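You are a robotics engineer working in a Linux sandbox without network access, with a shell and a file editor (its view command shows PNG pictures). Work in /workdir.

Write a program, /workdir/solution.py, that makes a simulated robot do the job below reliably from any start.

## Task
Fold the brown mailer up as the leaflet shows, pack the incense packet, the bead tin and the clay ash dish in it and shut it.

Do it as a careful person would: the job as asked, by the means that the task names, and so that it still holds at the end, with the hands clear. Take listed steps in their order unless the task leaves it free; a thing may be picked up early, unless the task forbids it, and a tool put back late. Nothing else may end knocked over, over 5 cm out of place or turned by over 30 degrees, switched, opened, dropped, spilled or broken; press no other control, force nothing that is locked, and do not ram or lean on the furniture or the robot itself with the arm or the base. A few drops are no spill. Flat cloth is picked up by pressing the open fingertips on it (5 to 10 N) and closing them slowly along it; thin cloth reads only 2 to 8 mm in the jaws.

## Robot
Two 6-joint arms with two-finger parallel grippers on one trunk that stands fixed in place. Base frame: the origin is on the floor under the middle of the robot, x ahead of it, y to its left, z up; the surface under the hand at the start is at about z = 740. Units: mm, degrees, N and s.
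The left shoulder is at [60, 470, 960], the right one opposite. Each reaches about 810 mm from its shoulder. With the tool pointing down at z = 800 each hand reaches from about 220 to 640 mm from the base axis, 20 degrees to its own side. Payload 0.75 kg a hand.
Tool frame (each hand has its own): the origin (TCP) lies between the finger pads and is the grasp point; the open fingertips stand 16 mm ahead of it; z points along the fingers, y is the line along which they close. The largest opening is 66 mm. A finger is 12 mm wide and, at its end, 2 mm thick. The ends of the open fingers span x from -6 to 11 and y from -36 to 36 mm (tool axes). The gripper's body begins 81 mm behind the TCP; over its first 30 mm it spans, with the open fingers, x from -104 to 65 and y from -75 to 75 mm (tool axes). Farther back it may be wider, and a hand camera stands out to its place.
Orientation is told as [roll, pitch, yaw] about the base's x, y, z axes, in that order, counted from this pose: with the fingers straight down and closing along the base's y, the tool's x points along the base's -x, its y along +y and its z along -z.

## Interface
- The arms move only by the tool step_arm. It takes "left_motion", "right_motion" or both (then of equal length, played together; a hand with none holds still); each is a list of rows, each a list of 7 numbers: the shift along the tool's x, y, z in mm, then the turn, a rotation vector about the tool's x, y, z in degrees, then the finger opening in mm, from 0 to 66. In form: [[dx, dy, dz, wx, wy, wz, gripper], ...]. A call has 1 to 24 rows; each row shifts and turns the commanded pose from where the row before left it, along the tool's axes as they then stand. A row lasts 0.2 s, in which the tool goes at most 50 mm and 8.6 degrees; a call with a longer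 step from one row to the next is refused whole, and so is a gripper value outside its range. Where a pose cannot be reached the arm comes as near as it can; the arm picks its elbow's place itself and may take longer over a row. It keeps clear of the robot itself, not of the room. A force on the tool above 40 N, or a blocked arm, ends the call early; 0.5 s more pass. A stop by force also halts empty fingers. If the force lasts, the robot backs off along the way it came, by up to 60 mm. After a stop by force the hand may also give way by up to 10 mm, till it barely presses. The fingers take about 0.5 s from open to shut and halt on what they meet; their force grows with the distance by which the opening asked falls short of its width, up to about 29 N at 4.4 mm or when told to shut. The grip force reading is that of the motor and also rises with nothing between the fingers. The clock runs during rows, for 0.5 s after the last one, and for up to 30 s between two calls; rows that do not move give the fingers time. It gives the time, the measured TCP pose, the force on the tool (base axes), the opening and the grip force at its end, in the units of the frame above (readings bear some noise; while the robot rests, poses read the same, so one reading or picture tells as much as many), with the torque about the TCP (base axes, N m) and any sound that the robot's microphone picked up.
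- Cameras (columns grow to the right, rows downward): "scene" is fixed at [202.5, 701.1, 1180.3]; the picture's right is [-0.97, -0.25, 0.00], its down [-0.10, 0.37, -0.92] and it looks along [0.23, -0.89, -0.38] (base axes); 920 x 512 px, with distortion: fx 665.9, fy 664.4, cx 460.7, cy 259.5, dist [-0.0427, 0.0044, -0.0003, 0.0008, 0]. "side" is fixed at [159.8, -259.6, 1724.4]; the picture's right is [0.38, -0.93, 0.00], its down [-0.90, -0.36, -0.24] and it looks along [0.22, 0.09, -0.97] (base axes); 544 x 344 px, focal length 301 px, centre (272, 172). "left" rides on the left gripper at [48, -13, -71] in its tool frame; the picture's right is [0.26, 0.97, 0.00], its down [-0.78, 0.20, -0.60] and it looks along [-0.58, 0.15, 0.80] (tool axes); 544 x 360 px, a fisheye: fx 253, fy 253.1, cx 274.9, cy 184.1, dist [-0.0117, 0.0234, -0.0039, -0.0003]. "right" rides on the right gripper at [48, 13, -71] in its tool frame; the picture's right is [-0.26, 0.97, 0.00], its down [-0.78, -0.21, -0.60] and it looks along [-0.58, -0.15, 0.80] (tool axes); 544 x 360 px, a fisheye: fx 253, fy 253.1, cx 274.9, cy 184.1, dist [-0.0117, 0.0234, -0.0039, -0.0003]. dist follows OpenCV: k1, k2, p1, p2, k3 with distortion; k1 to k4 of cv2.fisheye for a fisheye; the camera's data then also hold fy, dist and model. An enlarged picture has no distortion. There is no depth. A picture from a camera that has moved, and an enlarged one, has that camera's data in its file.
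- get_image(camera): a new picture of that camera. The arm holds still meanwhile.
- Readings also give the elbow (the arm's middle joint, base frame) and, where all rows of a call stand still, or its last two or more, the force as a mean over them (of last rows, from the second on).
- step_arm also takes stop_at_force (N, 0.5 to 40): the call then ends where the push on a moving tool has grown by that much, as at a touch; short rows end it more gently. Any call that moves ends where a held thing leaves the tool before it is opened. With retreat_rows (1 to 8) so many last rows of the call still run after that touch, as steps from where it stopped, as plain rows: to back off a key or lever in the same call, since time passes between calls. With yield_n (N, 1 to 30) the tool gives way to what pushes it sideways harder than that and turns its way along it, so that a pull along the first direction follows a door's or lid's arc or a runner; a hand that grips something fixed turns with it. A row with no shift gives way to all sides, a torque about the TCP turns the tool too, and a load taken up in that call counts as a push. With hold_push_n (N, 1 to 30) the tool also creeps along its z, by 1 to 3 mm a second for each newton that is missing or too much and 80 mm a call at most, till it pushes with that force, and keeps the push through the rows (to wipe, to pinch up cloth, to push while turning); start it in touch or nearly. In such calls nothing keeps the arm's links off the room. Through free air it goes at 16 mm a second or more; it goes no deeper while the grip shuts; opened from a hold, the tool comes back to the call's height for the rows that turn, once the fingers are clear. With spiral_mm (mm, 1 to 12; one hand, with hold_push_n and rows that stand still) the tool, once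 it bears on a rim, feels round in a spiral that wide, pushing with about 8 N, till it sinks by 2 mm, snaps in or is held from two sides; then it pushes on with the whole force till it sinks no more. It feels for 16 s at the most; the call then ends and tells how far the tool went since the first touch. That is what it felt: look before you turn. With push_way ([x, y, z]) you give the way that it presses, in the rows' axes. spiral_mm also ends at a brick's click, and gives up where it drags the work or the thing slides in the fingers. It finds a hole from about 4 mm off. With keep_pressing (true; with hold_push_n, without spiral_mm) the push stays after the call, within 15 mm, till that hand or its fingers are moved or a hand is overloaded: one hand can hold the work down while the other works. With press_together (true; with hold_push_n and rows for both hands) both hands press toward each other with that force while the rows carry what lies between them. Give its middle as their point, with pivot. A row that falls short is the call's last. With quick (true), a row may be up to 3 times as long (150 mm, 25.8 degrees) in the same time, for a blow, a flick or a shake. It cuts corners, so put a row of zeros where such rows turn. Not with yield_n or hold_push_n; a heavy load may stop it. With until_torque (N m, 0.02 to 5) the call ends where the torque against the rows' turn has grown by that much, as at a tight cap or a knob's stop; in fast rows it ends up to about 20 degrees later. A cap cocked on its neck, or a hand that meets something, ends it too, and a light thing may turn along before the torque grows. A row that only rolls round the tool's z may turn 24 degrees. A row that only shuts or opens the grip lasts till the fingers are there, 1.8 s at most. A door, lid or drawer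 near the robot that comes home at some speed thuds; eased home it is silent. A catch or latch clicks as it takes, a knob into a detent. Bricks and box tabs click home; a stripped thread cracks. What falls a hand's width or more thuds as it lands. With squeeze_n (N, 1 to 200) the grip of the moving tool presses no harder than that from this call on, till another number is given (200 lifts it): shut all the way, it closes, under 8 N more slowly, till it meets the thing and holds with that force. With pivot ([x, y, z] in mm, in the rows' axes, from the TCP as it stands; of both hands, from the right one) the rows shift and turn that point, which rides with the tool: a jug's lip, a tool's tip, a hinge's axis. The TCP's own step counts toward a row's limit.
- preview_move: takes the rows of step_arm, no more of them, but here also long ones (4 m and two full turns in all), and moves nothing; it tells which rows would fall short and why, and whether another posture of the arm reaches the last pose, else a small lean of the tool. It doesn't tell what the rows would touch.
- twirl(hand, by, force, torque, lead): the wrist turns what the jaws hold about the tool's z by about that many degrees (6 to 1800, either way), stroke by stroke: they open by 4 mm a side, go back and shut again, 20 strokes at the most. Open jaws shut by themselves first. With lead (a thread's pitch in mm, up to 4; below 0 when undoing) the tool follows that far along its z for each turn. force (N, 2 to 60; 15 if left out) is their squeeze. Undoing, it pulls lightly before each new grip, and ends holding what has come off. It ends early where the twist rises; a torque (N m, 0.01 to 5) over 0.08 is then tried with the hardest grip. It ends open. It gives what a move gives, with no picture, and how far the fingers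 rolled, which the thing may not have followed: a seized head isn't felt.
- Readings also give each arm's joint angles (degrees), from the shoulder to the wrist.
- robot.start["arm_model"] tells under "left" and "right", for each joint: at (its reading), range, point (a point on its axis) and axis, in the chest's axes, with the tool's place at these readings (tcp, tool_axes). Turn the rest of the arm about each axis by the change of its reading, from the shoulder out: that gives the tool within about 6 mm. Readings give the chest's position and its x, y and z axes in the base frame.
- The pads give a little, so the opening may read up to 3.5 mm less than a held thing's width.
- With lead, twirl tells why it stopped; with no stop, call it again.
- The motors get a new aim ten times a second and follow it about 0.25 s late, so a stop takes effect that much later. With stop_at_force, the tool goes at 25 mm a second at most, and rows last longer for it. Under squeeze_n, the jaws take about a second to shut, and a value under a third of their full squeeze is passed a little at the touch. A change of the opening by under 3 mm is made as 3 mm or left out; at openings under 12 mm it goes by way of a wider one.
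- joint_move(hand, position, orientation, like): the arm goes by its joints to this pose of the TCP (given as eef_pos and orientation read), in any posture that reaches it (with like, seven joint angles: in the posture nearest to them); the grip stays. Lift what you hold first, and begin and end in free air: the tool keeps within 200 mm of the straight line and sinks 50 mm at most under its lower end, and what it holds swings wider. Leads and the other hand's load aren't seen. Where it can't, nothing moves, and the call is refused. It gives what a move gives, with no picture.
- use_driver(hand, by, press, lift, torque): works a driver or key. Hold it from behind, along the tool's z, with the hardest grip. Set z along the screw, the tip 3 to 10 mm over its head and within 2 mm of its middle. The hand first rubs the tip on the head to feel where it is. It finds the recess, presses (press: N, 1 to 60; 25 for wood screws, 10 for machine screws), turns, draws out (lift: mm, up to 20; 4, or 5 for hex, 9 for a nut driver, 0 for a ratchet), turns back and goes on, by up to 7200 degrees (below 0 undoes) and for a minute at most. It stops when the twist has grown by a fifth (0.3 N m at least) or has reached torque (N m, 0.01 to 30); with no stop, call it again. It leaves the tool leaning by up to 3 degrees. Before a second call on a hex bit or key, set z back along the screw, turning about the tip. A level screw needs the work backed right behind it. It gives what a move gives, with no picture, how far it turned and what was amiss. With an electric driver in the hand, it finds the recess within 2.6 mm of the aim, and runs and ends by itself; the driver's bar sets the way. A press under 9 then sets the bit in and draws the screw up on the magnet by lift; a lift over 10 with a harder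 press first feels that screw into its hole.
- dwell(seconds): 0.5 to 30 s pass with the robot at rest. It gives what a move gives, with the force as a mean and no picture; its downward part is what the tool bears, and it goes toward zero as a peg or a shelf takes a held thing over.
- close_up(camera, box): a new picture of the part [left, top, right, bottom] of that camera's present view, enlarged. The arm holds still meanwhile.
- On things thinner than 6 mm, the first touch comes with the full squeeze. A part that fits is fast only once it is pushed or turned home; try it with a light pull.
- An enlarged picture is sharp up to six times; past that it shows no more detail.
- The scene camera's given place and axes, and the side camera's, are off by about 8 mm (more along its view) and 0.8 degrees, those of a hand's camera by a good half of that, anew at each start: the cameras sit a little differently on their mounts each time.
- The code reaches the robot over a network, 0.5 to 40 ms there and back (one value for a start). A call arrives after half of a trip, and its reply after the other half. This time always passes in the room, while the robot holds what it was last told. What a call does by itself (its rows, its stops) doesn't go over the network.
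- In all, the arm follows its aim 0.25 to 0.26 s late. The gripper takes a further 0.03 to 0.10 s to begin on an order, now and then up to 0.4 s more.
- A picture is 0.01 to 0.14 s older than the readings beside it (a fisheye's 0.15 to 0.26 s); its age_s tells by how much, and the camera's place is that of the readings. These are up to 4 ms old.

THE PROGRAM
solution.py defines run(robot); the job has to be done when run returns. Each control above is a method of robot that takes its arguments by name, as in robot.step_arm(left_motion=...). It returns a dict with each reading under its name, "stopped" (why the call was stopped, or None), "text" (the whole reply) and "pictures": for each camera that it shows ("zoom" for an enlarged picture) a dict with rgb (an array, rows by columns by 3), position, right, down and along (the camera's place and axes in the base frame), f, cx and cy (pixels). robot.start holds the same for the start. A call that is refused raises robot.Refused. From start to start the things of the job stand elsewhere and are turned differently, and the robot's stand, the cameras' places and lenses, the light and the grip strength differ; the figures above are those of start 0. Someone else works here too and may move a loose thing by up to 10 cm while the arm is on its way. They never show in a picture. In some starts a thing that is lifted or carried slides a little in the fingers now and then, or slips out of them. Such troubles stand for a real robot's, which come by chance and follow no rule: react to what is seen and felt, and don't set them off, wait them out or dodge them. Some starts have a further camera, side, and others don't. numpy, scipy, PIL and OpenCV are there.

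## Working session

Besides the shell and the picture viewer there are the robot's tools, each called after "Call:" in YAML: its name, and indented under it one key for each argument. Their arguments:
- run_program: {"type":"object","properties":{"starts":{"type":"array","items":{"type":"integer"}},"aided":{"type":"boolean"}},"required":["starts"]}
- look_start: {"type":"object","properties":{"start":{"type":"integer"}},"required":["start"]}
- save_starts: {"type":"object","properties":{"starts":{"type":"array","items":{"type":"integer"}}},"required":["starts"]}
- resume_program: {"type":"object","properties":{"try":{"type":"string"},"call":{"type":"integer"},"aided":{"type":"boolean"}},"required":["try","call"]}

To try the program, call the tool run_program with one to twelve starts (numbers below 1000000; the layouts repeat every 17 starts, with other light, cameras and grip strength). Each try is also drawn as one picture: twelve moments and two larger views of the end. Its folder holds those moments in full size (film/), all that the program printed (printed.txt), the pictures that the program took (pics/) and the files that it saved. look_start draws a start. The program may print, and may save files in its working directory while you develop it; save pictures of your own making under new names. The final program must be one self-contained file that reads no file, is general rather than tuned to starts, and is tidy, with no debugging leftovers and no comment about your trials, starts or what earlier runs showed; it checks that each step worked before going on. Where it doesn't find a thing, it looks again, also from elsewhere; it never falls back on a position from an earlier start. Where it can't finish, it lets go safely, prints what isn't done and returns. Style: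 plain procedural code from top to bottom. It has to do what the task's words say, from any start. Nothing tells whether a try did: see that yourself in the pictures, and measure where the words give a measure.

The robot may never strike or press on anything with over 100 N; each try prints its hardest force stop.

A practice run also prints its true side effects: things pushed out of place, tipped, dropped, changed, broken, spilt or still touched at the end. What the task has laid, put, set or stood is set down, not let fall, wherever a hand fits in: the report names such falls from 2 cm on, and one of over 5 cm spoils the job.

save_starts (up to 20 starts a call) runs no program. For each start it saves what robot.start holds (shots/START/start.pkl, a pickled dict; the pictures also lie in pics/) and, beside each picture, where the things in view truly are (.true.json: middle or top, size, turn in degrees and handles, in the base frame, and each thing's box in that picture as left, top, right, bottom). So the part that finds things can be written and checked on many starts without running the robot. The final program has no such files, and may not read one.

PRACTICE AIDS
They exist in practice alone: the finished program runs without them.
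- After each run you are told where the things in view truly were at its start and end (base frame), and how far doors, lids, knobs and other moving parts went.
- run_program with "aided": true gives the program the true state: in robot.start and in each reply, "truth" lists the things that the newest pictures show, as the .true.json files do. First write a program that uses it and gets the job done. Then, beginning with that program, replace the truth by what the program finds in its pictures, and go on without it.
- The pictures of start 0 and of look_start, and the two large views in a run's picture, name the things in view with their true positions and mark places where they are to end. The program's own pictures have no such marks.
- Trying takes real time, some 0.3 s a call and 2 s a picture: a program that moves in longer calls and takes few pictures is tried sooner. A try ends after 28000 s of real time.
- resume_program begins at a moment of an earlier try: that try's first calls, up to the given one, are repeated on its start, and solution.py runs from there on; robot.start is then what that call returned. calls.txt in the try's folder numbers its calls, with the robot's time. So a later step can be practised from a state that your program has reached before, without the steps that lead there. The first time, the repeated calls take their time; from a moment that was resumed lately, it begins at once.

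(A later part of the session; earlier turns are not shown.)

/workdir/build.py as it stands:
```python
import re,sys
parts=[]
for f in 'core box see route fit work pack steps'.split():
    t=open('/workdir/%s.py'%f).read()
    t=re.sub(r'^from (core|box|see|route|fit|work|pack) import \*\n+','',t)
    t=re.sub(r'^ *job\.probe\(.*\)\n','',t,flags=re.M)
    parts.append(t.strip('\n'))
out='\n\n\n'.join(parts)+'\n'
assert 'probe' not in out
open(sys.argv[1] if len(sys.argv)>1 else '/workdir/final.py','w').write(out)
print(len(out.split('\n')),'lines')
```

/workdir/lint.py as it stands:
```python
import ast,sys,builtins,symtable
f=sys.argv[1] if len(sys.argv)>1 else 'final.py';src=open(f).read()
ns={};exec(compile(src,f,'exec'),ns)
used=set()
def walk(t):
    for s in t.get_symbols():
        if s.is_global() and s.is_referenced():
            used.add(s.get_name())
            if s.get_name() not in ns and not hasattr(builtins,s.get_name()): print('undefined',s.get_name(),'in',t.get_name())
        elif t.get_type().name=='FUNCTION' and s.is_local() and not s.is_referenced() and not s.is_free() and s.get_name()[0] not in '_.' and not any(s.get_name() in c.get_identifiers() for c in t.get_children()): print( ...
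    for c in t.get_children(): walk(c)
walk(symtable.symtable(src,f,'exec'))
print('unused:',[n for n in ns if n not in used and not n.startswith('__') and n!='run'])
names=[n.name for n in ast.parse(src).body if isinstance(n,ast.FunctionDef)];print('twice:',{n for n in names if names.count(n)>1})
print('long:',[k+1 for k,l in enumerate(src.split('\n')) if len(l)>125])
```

```bash
cd /workdir; python3 build.py final.py; python3 lint.py | grep -v local; cat dev.py | head -120; printf "import sys; sys.path.insert(0,'/workdir')\nfrom dev import *\ndef run(robot):\n    job=fresh(robot); stages(job); census(job,'end')\n" > solution.py; cat solution.py
```

```text
2159 lines
unused: []
twice: set()
long: []
import sys,pickle,os,glob,time,builtins,traceback
import core,box,see,route,fit,work,pack,steps
from steps import *
MODS=[sys.modules[m] for m in('core','box','see','route','fit','work','pack','steps')]
np.set_printoptions(precision=1,suppress=True,linewidth=220)
_log=[None];ROB=[None]
def print(*a,**k):
    if _log[0] is None: _log[0]=open('log.txt','a')
    builtins.print(*a,**k,file=_log[0],flush=True)
def _both(*a,**k):
    print('!! [%d]'%ROB[0].n,*a,**k);builtins.print(*a,**k)
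for m in MODS: m.print=_both
class Rob:
    def __init__(s,r,n=0): s.r=r;s.n=n;s.start=r.start;s.Refused=r.Refused;s.last=r.start;s.T={};s.Tn={};ROB[0]=s
    def __getattr__(s,k):
        f=getattr(s.r,k)
        def g(**kw):
            o=f(**kw);s.n+=1;s.last=o
            if k in('get_image','close_up'):
                for t in o.get('truth',[]): s.T[t['name']]=t;s.Tn[t['name']]=s.n
            for l in o['text'].split('\n'):
                if 'sound' in l.lower() or 'click' in l or 'thud' in l or 'crack' in l: print('   [%d]'%s.n,l[:200])
            if k=='step_arm' and ('short' in o['text'] or 'reach' in o['text']): print('   [%d] SHORT'%s.n,[l[:200] for l in o['text'].split('\n') if 'short' in l or 'reach' in l])
            if o.get('stopped'): print('   [%d] STOP'%s.n,o['stopped'][:110])
            return o
        return g
    def recent(s,back=8): return {k:t for k,t in s.T.items() if s.Tn[k]>s.n-back}
def mark(job,name):
    r=job.robot;job.robot=None;v=job.views;pb=job.__dict__.pop('probe',None)
    job.views=[SimpleNamespace(**{k:x for k,x in vars(w).items() if k!='camera'}) for w in v]
    pickle.dump((r.n,job),open('mark_%s.pkl'%name,'wb'));job.robot=r;job.views=v;job.probe=pb
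    print('== mark',name,'call',r.n,'t',job.reply['time'],'cpu %.0f'%time.process_time())
def resume(robot,run,name):
    n,job=pickle.load(open(glob.glob('/workdir/runs/%s*/mark_%s.pkl'%(run,name))[0],'rb'))
    job.firm.add('base');job.__dict__.setdefault('handled',set());job.__dict__.setdefault('packed',{})
    for a in job.arm.values(): a.__dict__.setdefault('astray',0.)
    job.robot=Rob(robot,n);set_probe(job);return job
def W(job,p): return job.origin+job.frame@np.array(p,float)
def show(job,h,tag=''):
    p,R=tip_pose(job,h);a,A=aim_pose(job,h);r=job.reply
    print(tag,h[0],'aim',job.frame.T@(a-job.origin),'at',job.frame.T@(p-job.origin),'rot %.1f'%np.linalg.norm(turn_vector(A.T@R)),'F',job.frame.T@r[h+'_wrist_force'],'g',r[h+'_opening'],r[h+'_grip_force'])
LONG={'front':'front wall','back':'back wall','lid':'lid','flap':'tuck flap'}
for h in SIDE: LONG.update({h+' outer':h+' outer wall',h+' top':h+' wall top',h+' inner':h+' inner wall',h+' wing':h+' lid wing',h+' front ear':h+' front ear',h+' back ear':h+' back ear'})
def true_angles(T): return {k:T['brown mailer '+v]['now'] for k,v in LONG.items() if 'brown mailer '+v in T}
def sn(k): return k if ' ' not in k else ''.join(w[0] for w in k.split())
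def brief(a): return ' '.join('%s=%.0f'%(sn(k),v) for k,v in a.items() if abs(v)>2.5)
def true_lie(T):
    m=T.get('brown mailer');return None if m is None else np.array([*m['centre'][:2],m['yaw']],float)
def peek(job,P,rad,name,cam='scene'):
    pic=job.fixed[cam];P=W(job,P);c=project(pic,P);s=pic['f']*rad/((P-pic['position'])@pic['along']);H,Wd=pic['rgb'].shape[:2]
    r=job.robot.close_up(camera=cam,box=[int(b) for b in [max(0,c[0]-s*Wd/H),max(0,c[1]-s),min(Wd,c[0]+s*Wd/H),min(H,c[1]+s)]])
    cv2.imwrite(name+'.png',r['pictures']['zoom']['rgb'][:,:,::-1]);print('  ',name,brief(true_angles(job.robot.recent(1))));return r
def set_probe(job,extra=None):
    def pr(t):
        r=job.robot
        if extra: extra(t)
        if not isinstance(t,tuple): return
        if t[0]=='seen':
            th=t[1];T=r.recent(1)
            print('   [%d] seen'%r.n,th.name,th.place[:2],'%.2f'%th.score,*(['err',th.place[:2]-T[th.name]['centre'][:2],'%.0f'%((th.yaw-T[th.name]['yaw']+90)%180-90)] if th.name in T else []))
        elif t[0]=='things': print('   ',[(k,v.place[:2],round(float(v.score),2)) for k,v in t[1].items()])
        elif t[0]=='look':
            _,hand,unsure,found,share,sights=t;T=r.recent(3*len(sights)+2);A=true_angles(T);tl=true_lie(T);F=dict(zip(HINGES,found[3:]))
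            who=(['-']+[f.name for f in traceback.extract_stack() if f.filename.endswith('steps.py') and f.name not in('persist','folded','run')])[-1]
            print('[%d t%.0f] %s %s%d %.2f'%(r.n,job.reply['time'],who,hand[0],len(sights),share),found[:3],*(['err',found[:3]-tl,'tilt',T['brown mailer']['tilt']] if tl is not None else []),
                  ' '.join('%s=%.0f'%(sn(k),F[k])+('/%.0f'%A[k] if k in A else '') for k in HINGES if k in unsure or k in A and abs(A[k]-F[k])>9))
            pickle.dump(dict(who=who,cams=[s.camera for s in sights],hands=[s.hands for s in sights],prior=np.r_[job.lie,[job.angles.get(k,0) for k in HINGES]],firm=set(job.firm),unsure=unsure,found=found,share=share,true=tl,angles=A),open('look_%04d.pkl'%r.n,'wb'))
        elif t[0]=='dragged':
            tl=true_lie(r.recent(20));print('   [%d] dragged'%r.n,t[1],*(['err',t[1]-tl] if tl is not None else []))
        elif t[0]=='packed':
            T=r.recent(4);o,F=lie_frame(true_lie(T)) if 'brown mailer' in T else (job.origin,job.frame)
            print('   [%d] packed'%r.n,*['%s %s %.0f s%.2f'%(h.name[:4],in_mailer_frame(job,h.place)[:2],(h.yaw-job.lie[2])%180,h.score)+(' / %s %.0f tilt %.0f;'%(F.T@(np.array(T[h.name]['centre'])-o),(T[h.name]['yaw']-job.lie[2])%180,T[h.name]['tilt']) if h.name in T else ';') for h in t[1]])
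        elif t[0]=='pry':
            _,w,h,out=t;q=job.reply
            print('   PRY',h[0],'front' if out[1] else 'inner',w,'T%.2f w%.1f gf%.0f'%(job.frame@np.cross(Z,out)@q[h+'_wrist_torque'],q[h+'_opening'],q[h+'_grip_force']),end='\n' if w=='up' else '')
        elif t[0] in('level','set'): print('   [%d]'%r.n,t[0],*['%.2f'%x for x in t[1:]])
    job.probe=pr
_new_sight=fit.new_sight
def _ns(camera,hands):
    s=_new_sight(camera,hands);s.hands=hands;return s
fit.new_sight=_ns
_play=core.play
def play(job,paths,**k):
    try: return _play(job,paths,**k)
    finally: pickle.dump((job.robot.n,[f.name for f in traceback.extract_stack() if '/workdir/' in f.filename][2:-1],{h:(job.frame.T@(aim_pose(job,h)[0]-job.origin),job.frame.T@(tip_pose(job,h)[0]-job.origin),job.frame.T@job.reply[h+'_wrist_force'],job.frame.T@job.reply[h+'_wrist_torque'],job.reply[h+'_opening'],job.reply[h+'_grip_force']) for h in SIDE} if job.frame is not None else None),open('trace.pkl','ab'))
for m in MODS: m.play=play
def stages(job,first=0,last=99):
    for k,(what,f) in list(enumerate(STAGES))[first:last]:
        try: f(job)
        except (Failed,job.robot.Refused) as e:
            print('FAILED',what,repr(e));print(traceback.format_exc(limit=-4));mark(job,'fail');give_up(job);builtins.print('FAILED',what,e);return
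        mark(job,f.__name__)
    builtins.print('DONE')
def fresh(robot):
    robot=Rob(robot);job=new_job(robot);job.fixed=robot.start['pictures'];set_probe(job);return job
def census(job,tag):
    r=job.robot.close_up(camera='scene',box=[380,180,860,450]);T=job.robot.recent(1)
    if 'brown mailer' not in T: print('CENSUS',tag,'none');return
    o,F=lie_frame(true_lie(T));A=true_angles(T)
    print('CENSUS',tag,' '.join('%s=%.1f'%(sn(k),A[k]) for k in('left wing','right wing','lid','flap') if k in A),*['%s %s %.0f'%(k[:4],(F.T@(np.array(T[k]['centre'])-o)),(T[k]['yaw']-T['brown mailer']['yaw'])%180) for k in SIZES if k in T])
_tuck=steps.tuck_flap
def _t(job):
    census(job,'pre');_tuck(job)
steps.tuck_flap=_t
import sys; sys.path.insert(0,'/workdir')
from dev import *
def run(robot):
    job=fresh(robot); stages(job); census(job,'end')
```

```bash
cd /workdir; cat work.py
```

```text
from fit import *

# ---------------------------------------------------------------- working in the mailer's frame

def placed_station(job, p, R, grip, push=NO_PUSH):
    return job.origin + job.frame @ np.asarray(p, float), job.frame @ R, grip, job.frame @ np.asarray(push, float)


def box_path(job, hand, stations, step=25.0):
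    return line_path(job, hand, [placed_station(job, *station) for station in stations], step)


def move(job, hand, stations, step=25.0, rest=0, **options):
    """Take the fingertips through stations of (tip, axes, opening[, push]) in the mailer's frame."""
    path = box_path(job, hand, stations, step)
    play(job, {hand: path + path[-1:] * rest}, **options)


def approach(job, hand, p, R, grip, away):
    """Swing a hand to a place some way off a pose, then bring it there straight and exactly."""
    travel(job, hand, *placed_station(job, np.add(p, away), R, grip)[:3])
    arrive(job, hand, box_path(job, hand, [(p, R, grip)]))


def box_pose(job, hand):
    """The aim of a hand's fingertips, in the mailer's frame."""
    p, R = aim_pose(job, hand)
    return job.frame.T @ (p - job.origin), job.frame.T @ R


def leave(job, hand, *shifts):
    """Take a hand straight away by some shifts in the mailer's frame."""
    p, R = box_pose(job, hand)
    move(job, hand, [(q, R, job.arm[hand].grip) for q in p + np.cumsum(shifts, 0)])


def tool(along, closing, camera=-Y):
    """Tool axes, of the two that point and close alike, with the hand's camera more to the given side."""
    R = axes(along, closing)
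    return R if R[:, 0] @ camera > 0 else axes(along, -np.asarray(closing))


def inward(hand, tilt, swing=0.0):
    """The way the fingers point when the hand leans out to its own side, swung about the upright toward the lid."""
    return -np.array([SIDE[hand] * sin(tilt) * cos(swing), sin(tilt) * sin(swing), cos(tilt)])


def hold_down(job, hand, x, y, R, force=20, grip=0):
    """Press the fingertips on flat card, so that the mailer stays where it is."""
    p = np.array([SIDE[hand] * x, y, CARD + np.abs(R[2]) @ [5, 2, 0]])
    approach(job, hand, p + 5 * Z, R, grip, 60 * Z - 30 * R[:, 2])
    move(job, hand, [(p, R, grip), (p, R, grip, -force * Z)], step=6)


def level(job, hand):
    """Roll a hand that presses with two fingertips till both bear alike; on one alone the mailer would pivot."""
    arm = job.arm[hand]
    for _ in range(7):
        torque, (p, R) = job.frame[:, 0] @ job.reply[hand + "_wrist_torque"], box_pose(job, hand)
        job.probe(("level", round(torque, 2)))
        if abs(torque) < 0.33:
            return
        move(job, hand, [(p, turn(X, 0.8 * torque) @ R, arm.grip, job.frame.T @ arm.push)])


def let_go(job, hand):
    """Take a hand off the mailer, if it holds it."""
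    take, (p, R), grip = job.holds.pop(hand, None), box_pose(job, hand), job.arm[hand].grip
    if take in (hold_side, hold_lid):
        move(job, hand, [(p, R, 0)] + [(p, R, 30)] * 3 + [(p - max(60, 95 - p[2]) * R[:, 2], R, 30)], squeeze_n=200)
    elif take:
        move(job, hand, [(p, R, grip), (p + 8 * Z, R, grip)], step=6)
        leave(job, hand, 40 * Z - 50 * R[:, 2])


def holding(job, hand, take):
    """Whether a hand has taken hold of the mailer in a given way, and has not slid off since."""
    return job.holds.get(hand) is take and np.linalg.norm(aim_pose(job, hand)[0] - tip_pose(job, hand)[0]) < 18


def hold(job, hand, take, alone=True):
    """Have a hand hold the mailer in a given way; only then does the other let go."""
    if not holding(job, hand, take):
        let_go(job, hand)
        take(job, hand)
        job.holds[hand] = take
    if alone:
        let_go(job, OTHER[hand])


def back_off(job):
    """After trouble, open the fingers a little and take both hands away the way they point."""
    for hand in sorted(SIDE, key=lambda hand: hand in job.holds):
        for share in (1, 0.5, 0.25):
            try:
                p, R = box_pose(job, hand)
                if hand in job.holds:
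                    let_go(job, hand)
                elif p[2] < 260:
                    grip = min(66, max(24, job.reply[hand + "_opening"] + 8))
                    way = share * np.clip(115 - p[2], 70, 115) * unit(0.2 * Z - R[:, 2])
                    move(job, hand, [(p, R, grip)] * 3 + [(p + way, R, grip)], step=15, squeeze_n=200)
                break
            except Failed:
                continue
    park(job, *SIDE)


def slide(job, lie):
    """Slide the mailer to a new lie with the hands that hold it, and let go."""
    count = int(max(np.linalg.norm((lie - job.lie)[:2]) / 10, abs(lie[2] - job.lie[2]) / 4)) + 2
    paths = {}
    for hand in job.holds:
        p, R = box_pose(job, hand)
        push = (-3 if job.holds[hand] is hold_side else -8) * Z
        poses = [(origin + frame @ p, frame @ R) for origin, frame in map(lie_frame, np.linspace(job.lie, lie, count))]
        stations = [(b, axes_there, job.arm[hand].grip, push + (2.5 * unit(b - a + 1e-6) if k else 0))
                    for k, ((a, _), (b, axes_there)) in enumerate(zip(poses[:1] + poses, poses))]
        paths[hand] = line_path(job, hand, stations, 40)
    play(job, paths)
    set_lie(job, lie)
    for hand in SIDE:
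        let_go(job, hand)


def drag(job, lie):
    """Slide the flat blank to a new lie with a hand pressed on each outer wall."""
    for hand, s in SIDE.items():
        ways = [(origin + frame @ [125 * s, 0, CARD + 1], frame @ job.frame.T)
                for origin, frame in map(lie_frame, np.linspace(job.lie, lie, 8))]
        R = min((turn(Z, share * (job.lie[2] - lie[2])) @ leaning(hand, tilt, 35, 0)
                 for tilt in (8, 16, 24, 32, 0) for share in (0.5, 0, 1)),
                key=lambda R: sum(discomfort(tip_joints(hand, tip + up * Z, swung @ R)) for tip, swung in ways
                                  for up in (0, 70)))
        hold_down(job, hand, 125, 0, job.frame.T @ R, force=8)
        job.holds[hand] = hold_down
    slide(job, lie)


def pry(job, hand, pivot, out, length, angle):
    """Tip up a flap that lies flat: one fingertip presses at its crease while the other grips its far edge.

    The turn begins slowly, so that the far fingertip comes free of the table and slides up to the edge in time.
    """
    grip, pivot, press = min(66.0, length + 6), np.array([*pivot, CARD]), -26 * Z
    flat = -np.degrees((CARD - 0.5) / grip)

    def pose(angle, width):
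        across = out * cos(angle) + Z * sin(angle)
        return pivot + across * width / 2, tool(out * sin(angle) - Z * cos(angle), across, -Y - 0.1 * SIDE[hand] * X)

    p, R = pose(flat, grip)
    approach(job, hand, p + 6 * Z, R, grip, 50 * Z)
    move(job, hand, [(p, R, grip), (p, R, grip, press)], step=5)
    job.probe(('pry', 'press', hand, out))
    move(job, hand, [(*pose(flat + a, length), length - 15, press) for a in (0,) * 6 + (0.3, 0.6, 0.9, 1.2)],
         squeeze_n=13)
    width = job.reply[hand + "_opening"]
    job.probe(('pry', 'shut', hand, out))
    caught = abs(width - length) < 9 and job.reply[hand + "_grip_force"] > 4
    if not caught:
        angle = flat
    move(job, hand, [(*pose(a, width), length - 15, press) for a in np.linspace(flat + 1.2, angle, 7)[1:]], step=10)
    job.probe(('pry', 'up', hand, out))
    width = job.reply[hand + "_opening"]
    caught = caught and width > length - 10
    grip = min(66.0, width + 5)
    p, R = pose(angle, grip)
    move(job, hand, [(*pose(angle, width), grip, press), (p, R, grip, press / 3), (p + 3 * Z, R, grip)], step=10,
         rest=1, squeeze_n=200)
    leave(job, hand, 15 * Z - 20 * R[:, 2])
    return caught


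def between(keys, value):
    """The row of a table that belongs to a value of its first column, read between the rows."""
    keys = np.array(keys, float)
    return [np.interp(value, keys[:, 0], column) for column in keys.T[1:]]


def finger_at(point, R, facing, grip=66):
    """The pose in which the tip of one open finger is at a point, with its inner face turned a given way."""
    return point + grip / 2 * R[:, 1] * np.sign(R[:, 1] @ facing), R, grip


def swing(job, hand, pose, first, last, step=12):
    move(job, hand, [pose(a) for a in np.linspace(first, last, int(abs(last - first) / 6) + 2)], step=step)


def behind_back_wall(angle):
    """The left hand's pose with one open finger behind the back wall, as that stands at an angle."""
    tilt, swung, roll = between([(18, 65, 0, 12), (50, 71, 5, 45), (70, 71, 16, 66), (90, 69, 27, 84),
                                 (110, 64, 40, 104), (144, 55, 55, 123)], angle)
    facing = turn(X, roll) @ Z
    touch = np.array([-74, 54, CARD / 2]) + turn(X, angle) @ [0, 50, -CARD / 2]
    return finger_at(touch, tool(inward("left", tilt, swung), facing, -Y - Z), facing)


def behind_front_wall(angle, lift=0.0, grip=66):
    """The left hand's pose with one open finger carrying the front wall, the base tipped up by lift."""
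    lean = angle + lift
    way = np.array([0, -cos(lean), sin(lean)])
    crease = np.array([-40, 54 - 108 * cos(lift), CARD / 2 + 108 * sin(lift)]) + CARD / 2 * np.cross(X, way)
    if lean < 90:
        touch = crease + 63 * way - np.interp(lean, [15, 50, 90], [12, 25, 15 + lift / 4]) * Z
    else:
        touch = crease + (48 - lift / 4) * way
    return finger_at(touch, tool(inward("left", lift / 4), Y, X), Y, grip)


def on_back_ear(angle, grip=0):
    """The left hand's pose with the flat back ear between its fingers, as the back wall stands at an angle."""
    up = turn(X, angle) @ Y
    return np.array([-106, 54, CARD / 2]) + 32 * up, tool(X * sin(45) - up * cos(45), np.cross(X, up), -X), grip


def crease(job, hand, pose, push, seconds=8):
    """Keep a flap pressed over for a while, so that its crease takes the bend."""
    move(job, hand, [(*pose, push)], step=10)
    job.robot.dwell(seconds=seconds)


def hold_outer_wall(job, hand):
    """Press an outer wall on the table with two fingertips, first rocking it down if it is tipped up."""
    R, s = tool(inward(hand, 40), Y, SIDE[hand] * X), SIDE[hand]
    lift = max(job.angles.pop("base", 0) + 20, 35)

    def pose(angle):
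        return np.array([142 * s, 87 - 95 * cos(angle), CARD + 3 + 95 * sin(angle)]), R, 66

    travel(job, hand, *placed_station(job, *pose(lift))[:3])
    swing(job, hand, pose, lift, 3)
    move(job, hand, [pose(0), (*pose(0), -26 * Z)], step=6)
    level(job, hand)


def hold_back_wall(job, hand):
    """Press the back wall on the table while it still lies flat."""
    hold_down(job, hand, 72, 100, axes(inward(hand, 35, 15), turn(Z, 200) @ X))


def tip_base(job):
    """By the front wall tip up the base and rock it down again, so that the back wall comes off the table."""
    def pose(lift):
        return behind_front_wall(np.interp(lift, [0, 12, 70], [18, 32, 40]), lift)

    p, R, grip = pose(0)
    approach(job, "left", p - 8 * Y, R, grip, 50 * Z)
    swing(job, "left", pose, 0, 77)
    job.robot.dwell(seconds=4)
    swing(job, "left", pose, 77, 36)
    leave(job, "left", [-30, -10, 60])
    job.angles.update(base=35, back=35, front=22)
    hold(job, "right", hold_outer_wall)


def raise_front_wall(job, angle):
    p, R, grip = behind_front_wall(angle)
    approach(job, "left", p - 8 * Y, R, grip, 50 * Z)
    swing(job, "left", behind_front_wall, angle, 138)
    crease(job, "left", behind_front_wall(145), 25 * np.array([0, sin(20), -cos(20)]))
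    job.probe("front")
    swing(job, "left", behind_front_wall, 134, 70)
    leave(job, "left", [-20, 0, 70])


def lift_back_wall(job):
    p, R, grip = on_back_ear(50, 50)
    approach(job, "left", p, R, grip, -60 * R[:, 2])
    move(job, "left", [(p, R, 0)], rest=4, squeeze_n=200)
    swing(job, "left", on_back_ear, 50, 104)
    job.robot.dwell(seconds=4)
    swing(job, "left", on_back_ear, 104, 60)
    p, R, grip = on_back_ear(60, 30)
    move(job, "left", [(p, R, grip), (p, R, grip), (p - 50 * R[:, 2], R, grip)])


def raise_back_wall(job, angle):
    p, R, grip = behind_back_wall(angle - 18)
    approach(job, "left", p - 75 * X, R, grip, 20 * Z)
    move(job, "left", [(p, R, grip)], step=12)
    swing(job, "left", behind_back_wall, angle - 18, 138)
    crease(job, "left", behind_back_wall(145), 20 * np.array([0, -sin(15), -cos(15)]))
    job.probe("back")
    swing(job, "left", behind_back_wall, 134, 66)
    leave(job, "left", [-90, 10, 20])


def behind_ear(hand, wall, wall_angle, angle):
    """A pose with one fingertip low on an ear's outer face; a push higher up would bend the wall instead."""
    name, s, end = "%s %s ear" % (hand, wall), SIDE[hand], 1 if wall == "back" else -1
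    R, p = panel_poses({wall: wall_angle, name: max(angle, -10)})[name]
    short = max(-10 - angle, 0) * 0.7
    keys = {"back": [(10, 50, 22, 40), (60, 50, 10, 22), (90, 50, -2, 20), (125, 50, -12, 0)],
            "front": [(10, 48, -14, 40), (60, 48, -8, 22), (90, 48, -5, 20), (125, 48, 0, 0)]}
    tilt, swung, grip = between(keys[wall], angle)
    along = inward(hand, tilt, swung)
    hand_axes = tool(along, np.cross(along, Z), -Z)
    off = CARD / 2 + abs(R[:, 2] @ hand_axes[:, 0]) * 5.5
    return finger_at(p + R @ [130 * s, 68 * end, -off] + short * end * Y, hand_axes, -end * Y, grip + short)


def fold_ear(job, hand, wall, wall_angle, reach=148):
    """Sweep an ear inward, well past its place."""
    s = SIDE[hand]

    def pose(angle):
        return behind_ear(hand, wall, wall_angle, angle)

    p, R, grip = pose(-46)
    approach(job, hand, p, R, grip, 50 * s * X + 20 * Z)
    swing(job, hand, pose, -46, 40)
    job.probe(wall)
    swing(job, hand, pose, 40, reach)
    crease(job, hand, pose(reach), -1.0 * s * X)
    job.probe(wall)
    swing(job, hand, pose, reach, 125)
    leave(job, hand, 25 * s * X + 3 * Z, 55 * s * X + 25 * Z)


def square_front_wall(job):
    """Push the front wall upright again, till its ears stand on the floor."""
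    def pose(angle):
        return behind_front_wall(angle, grip=40)

    approach(job, "left", *pose(70), 45 * Z)
    swing(job, "left", pose, 70, 96, step=6)
    job.probe("front")
    swing(job, "left", pose, 96, 78)
    leave(job, "left", 70 * Z)


def square_back_wall(job):
    """Push the back wall upright again with shut fingers, till its ears stand on the floor."""
    def pose(angle):
        return np.array([-76, 54, CARD / 2]) + turn(X, angle) @ [0, 50, -CARD / 2 - 2], behind_back_wall(105)[1], 0

    approach(job, "left", *pose(55), [-70, 25, 15])
    swing(job, "left", pose, 55, 95, step=6)
    job.probe("back")
    swing(job, "left", pose, 95, 72)
    leave(job, "left", [-85, 35, 25])


def hold_floor(job, hand):
    """Press the mailer's floor down with one open finger, the hand astride the side wall on its own side."""
    R = tool(inward(hand, -3), X, Y)
    p, _, grip = finger_at(np.array([SIDE[hand] * 58, -18, CARD]), R, SIDE[hand] * X)
    approach(job, hand, p + 5 * Z, R, grip, 80 * Z)
    move(job, hand, [(p, R, grip), (p, R, grip, -18 * Z)], step=6)


def on_inner_wall(hand, outer, top, inner, reach):
    """A point on the outer face of an inner wall, some way from its crease."""
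    R, p = panel_poses({hand + " outer": outer, hand + " top": top, hand + " inner": inner})[hand + " inner"]
    return p + R @ [SIDE[hand] * (163.2 + reach), -14, -CARD / 2]


def raise_side(job, hand):
    """Slip a finger under the tipped-up inner wall, and by it raise the outer wall and bend its top over."""
    s, R = SIDE[hand], tool(inward(hand, 55), X, -Y)
    start = np.array([240 * s, -14, 4.5])
    approach(job, hand, *finger_at(start, R, Z), 50 * Z)
    folds = [(outer, 3) for outer in range(5, 95, 8)] + [(91, top) for top in range(12, 60, 10)]
    stations = [finger_at(on_inner_wall(hand, outer, top, 14, 40), R, Z) for outer, top in folds]
    move(job, hand, [finger_at(start - 30 * s * X, R, Z)] + stations[:6], step=14)
    job.probe("half")
    move(job, hand, stations[6:], step=14)
    job.probe("raised")
    job.robot.dwell(seconds=3)
    move(job, hand, stations[:5:-1])
    leave(job, hand, 50 * s * X + 30 * Z)


def astride(hand, x, z, out, tilt=0, push=0):
    """A pose with one fingertip in the box at x and z and the other outside the side wall, clear of the lid."""
    s, R = SIDE[hand], turn(X, 10) @ tool(inward(hand, tilt), X, Y)
    return (*finger_at(np.array([s * x, -8, z]), R, s * X, (out - x) / cos(tilt)), -push * Z)


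ROLL = [(195, 92, 245, 12), (100, 96, 150, 12), (78, 91, 128, 12), (66, 80, 112, 12), (61, 68, 104, 12),
        (60, 59, 96, 12, 1), (59, 50, 94, 10, 2), (57, 39, 93.5, 8, 2), (56, 26, 94, 4, 2), (56, 12, 94, 0, 2),
        (56, 4, 94, 0, 4)]
ROLL_AGAIN = [(96, 100, 152, 15), (96, 78, 152, 15), (96, 64, 150, 15), (72, 65, 122, 15), (56, 66, 104, 15),
              (55, 64, 97, 14)]


def bent(job, hand):
    """By how much an inner wall is bent against its outer wall."""
    return job.angles[hand + " top"] + job.angles[hand + " inner"]


def roll_side(job, hand):
    """Sweep the inner wall over the ears with one finger, down to the floor, while the other comes down outside."""
    stations = [astride(hand, *station) for station in (ROLL_AGAIN + ROLL[5:] if bent(job, hand) > 90 else ROLL)]
    approach(job, hand, *stations[0][:3], 40 * Z)
    move(job, hand, stations[1:3], step=14)
    move(job, hand, stations[3:], step=6)
    job.probe("down")


def clamp_side(job, hand):
    """Pinch a rolled side shut at its foot, which grips the ears in it, and press the mailer on the table."""
    move(job, hand, [astride(hand, 84, 4, 94.5, 0, 4)], step=2, squeeze_n=200)
    p, R = astride(hand, 85, 4, 95)[:2]
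    move(job, hand, [(p, R, 0, -4 * Z)], rest=3)
    move(job, hand, [(p, R, 0, -20 * Z)], squeeze_n=9)
    job.probe("clamped")


def seat_side(job, hand, clicks):
    """From the clamp, take the side higher up and wipe it down till its tabs have clicked into their slots."""
    p, R = astride(hand, 85, 4, 95)[:2]
    for squeeze in (9, 14, 22):
        move(job, hand, [(p, R, 0), (p, R, 14), (p, R, 14), (p + 13 * Z, R, 14)], step=6)
        move(job, hand, [(p + 13 * Z, R, 0)], rest=5, squeeze_n=squeeze)
        move(job, hand, [(p + 11 * Z, R, 0, -10 * Z), (p, R, 0, -20 * Z)], step=3, rest=1)
        if job.clicks > clicks:
            return
    raise Failed("the tabs of the %s side did not click home" % hand)


def hold_side(job, hand):
    """Pinch a finished side from above, higher than what lies in the box, and press it on the table."""
    p, R = astride(hand, 84, 34, 96)[:2]
    approach(job, hand, p, R, 30, -55 * R[:, 2])
    move(job, hand, [(p, R, 0)], rest=4, squeeze_n=16)
    if not 5 < job.reply[hand + "_opening"] < 14:
        raise Failed("the %s hand did not catch the side" % hand)
    move(job, hand, [(p, R, 0, -12 * Z)])


# ---------------------------------------------------------------- the lid

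def lid_pose(name, **angles):
    """The turn and shift of a panel of the lid, with the mailer folded up."""
    return panel_poses({"back": 89, **{key.replace("_", " "): angle for key, angle in angles.items()}})[name]


def from_side(hand, tilt, swung=0):
    """Tool axes for a hand that reaches in from its own side, closing level."""
    along = inward(hand, tilt, swung)
    return tool(along, np.cross(along, Z), -Z)


def over_flap(hand):
    """A pose with the standing tuck flap between the fingers, taken from above."""
    R, p = lid_pose("flap")
    return p + R @ [8 * SIDE[hand], 250, 0], tool(inward(hand, 25), Y, SIDE[hand] * X), 0


def on_flap(hand, angle, grip=0):
    """A pose with a corner of the tuck flap between the fingers."""
    s, (R, p) = SIDE[hand], lid_pose("flap", flap=angle)
    return p + R @ [58 * s, 254, 0], R @ tool([-s * cos(8), -sin(8), 0], Z, Y), grip


def round_wing(hand, angle):
    """A pose with the front finger's tip on the outer face of a wing, and the other finger behind the lid."""
    s, (R, p) = SIDE[hand], lid_pose(hand + " wing", **{hand + "_wing": angle})
    swung, grip, push = between([(0, 30, 0, 0), (30, 26, 0, 0.8), (60, 12, 44, 1.4), (90, 0, 52, 2), (105, 0, 49, 2),
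                                 (120, 0, 39, 2), (140, 0, 29, 1.6), (160, 0, 17, 1)], angle)
    return (*finger_at(p + R @ [122 * s, 174, -CARD / 2], from_side(hand, 70, swung), Y, grip),
            push * (R[:, 2] if angle < 100 else -s * X))


def round_corner(lid, flap, reach, push=0):
    """The left hand's pose with one fingertip on the tuck flap and the other, as far as it reaches, on the lid."""
    (R1, p1), (R2, p2) = lid_pose("lid", lid=lid), lid_pose("flap", lid=lid, flap=flap)
    R = turn(X, np.interp(lid, [10, 60], [0, 20])) @ tool(inward("left", 16), Y, X)
    touch, across = p2 + R2 @ [18, 222 + reach, -CARD / 2], R[:, 1] * np.sign(R[1, 1])
    grip = min(66, ((touch - p1) @ R1[:, 2] + CARD / 2 + 2) / -(across @ R1[:, 2]))
    return *finger_at(touch, R, Y, grip), push * R2[:, 2]


CLOSING = [(0, 55, 38), (6, 76, 38), (14, 98, 38), (24, 114, 36), (38, 120, 33), (52, 120, 31), (62, 117, 29),
           (71, 112, 27)]


def on_side_top(hand):
    return np.array([88.5 * SIDE[hand], -6, 71.5]), from_side(hand, 67), 62


def hold_side_top(job, hand):
    """Press the mailer on the table with both fingers laid on the top of a side wall, clear of the lid's way."""
    p, R, grip = on_side_top(hand)
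    approach(job, hand, p + 6 * Z, R, grip, 20 * Z - 40 * R[:, 2])
    move(job, hand, [(p, R, grip), (p, R, grip, -15 * Z)], step=6)
    level(job, hand)


def insist(job, hand, times=2):
    """Lead the commands by what the hand falls short of its aim, against something that yields."""
    arm = job.arm[hand]
    for _ in range(times):
        if np.linalg.norm(aim_pose(job, hand)[0] - tip_pose(job, hand)[0]) > 2.5:
            arm.drift = arm.drift + 0.8 * np.clip(arm.aim - true_joints(job, hand), -1.5, 1.5)
            play(job, {hand: [held_row(job, hand)]})


def pinch(job, hand, pose, depth):
    """Slide the open fingers over card and shut them on it."""
    p, R, _ = pose
    approach(job, hand, p, R, 44, -depth * R[:, 2])
    move(job, hand, [(p, R, 0)], rest=4, squeeze_n=200)
    if not 1 < job.reply[hand + "_opening"] < 5:
        raise Failed("the %s hand did not catch the card" % hand)


def unpinch(job, hand, depth, grip=44):
    p, R = box_pose(job, hand)
    move(job, hand, [(p, R, grip)] * 3 + [(p - depth * R[:, 2], R, grip)])


def hold_lid(job, hand):
    """Take the tuck flap from above and press the mailer on the table through its lid."""
    pinch(job, hand, over_flap(hand), 60)
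    move(job, hand, [(*over_flap(hand), -16 * Z)])


def fold_wing(job, hand, reach):
    """Sweep a wing round and squeeze it toward the lid, well past its place."""
    def pose(angle):
        return round_wing(hand, angle)

    approach(job, hand, *pose(-22)[:3], 50 * SIDE[hand] * X + 20 * Y + 20 * Z)
    for first, last in ((-22, 30), (30, 60), (60, 90), (90, 120), (120, reach)):
        swing(job, hand, pose, first, last)
    job.robot.dwell(seconds=8)
    swing(job, hand, pose, reach, 90)
    leave(job, hand, 60 * SIDE[hand] * X + 20 * Z)


def fold_flap(job, hand):
    """Take the tuck flap by a corner and bend it over."""
    def pose(angle):
        return (*on_flap(hand, angle), angle / 75 * Y)

    pinch(job, hand, on_flap(hand, 0), 70)
    swing(job, hand, pose, 0, 100)
    job.robot.dwell(seconds=4)
    job.probe("flap")
    swing(job, hand, pose, 100, 56)
    unpinch(job, hand, 70, 30)


def tuck_flap(job):
    """Bring the lid down by its front corner, from where it stands, the tuck flap bent in behind the front wall."""
    stations = [station for station in CLOSING if station[0] > job.angles["lid"] - 8]
    lid, _, reach = stations[0]
    approach(job, "left", *round_corner(lid, min(job.angles["flap"], 100) - 20, reach)[:3], 30 * Z)
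    for station in stations:
        move(job, "left", [round_corner(*station)], step=7)
        insist(job, "left")
        job.probe(station)


def on_lid(lid, along, push=0):
    """The left hand's pose with its rear fingertip on the lid and the other in front of the mailer."""
    R1, p1 = lid_pose("lid", lid=lid)
    R = turn(X, np.interp(lid, [65, 90], [20, 8])) @ tool(inward("left", 16), Y, X)
    return *finger_at(p1 + R1 @ [18, along, -CARD / 2 - 2], R, -Y), push * R1[:, 2]


def close_lid(job):
    """Press the lid home, and keep it down till its crease has taken the bend."""
    for station in ((71, 184, 1), (78, 188, 2), (84, 192, 3), (90, 195, 4), (90, 195, 10)):
        move(job, "left", [on_lid(*station)], step=7, rest=1)
    job.robot.dwell(seconds=10)
```

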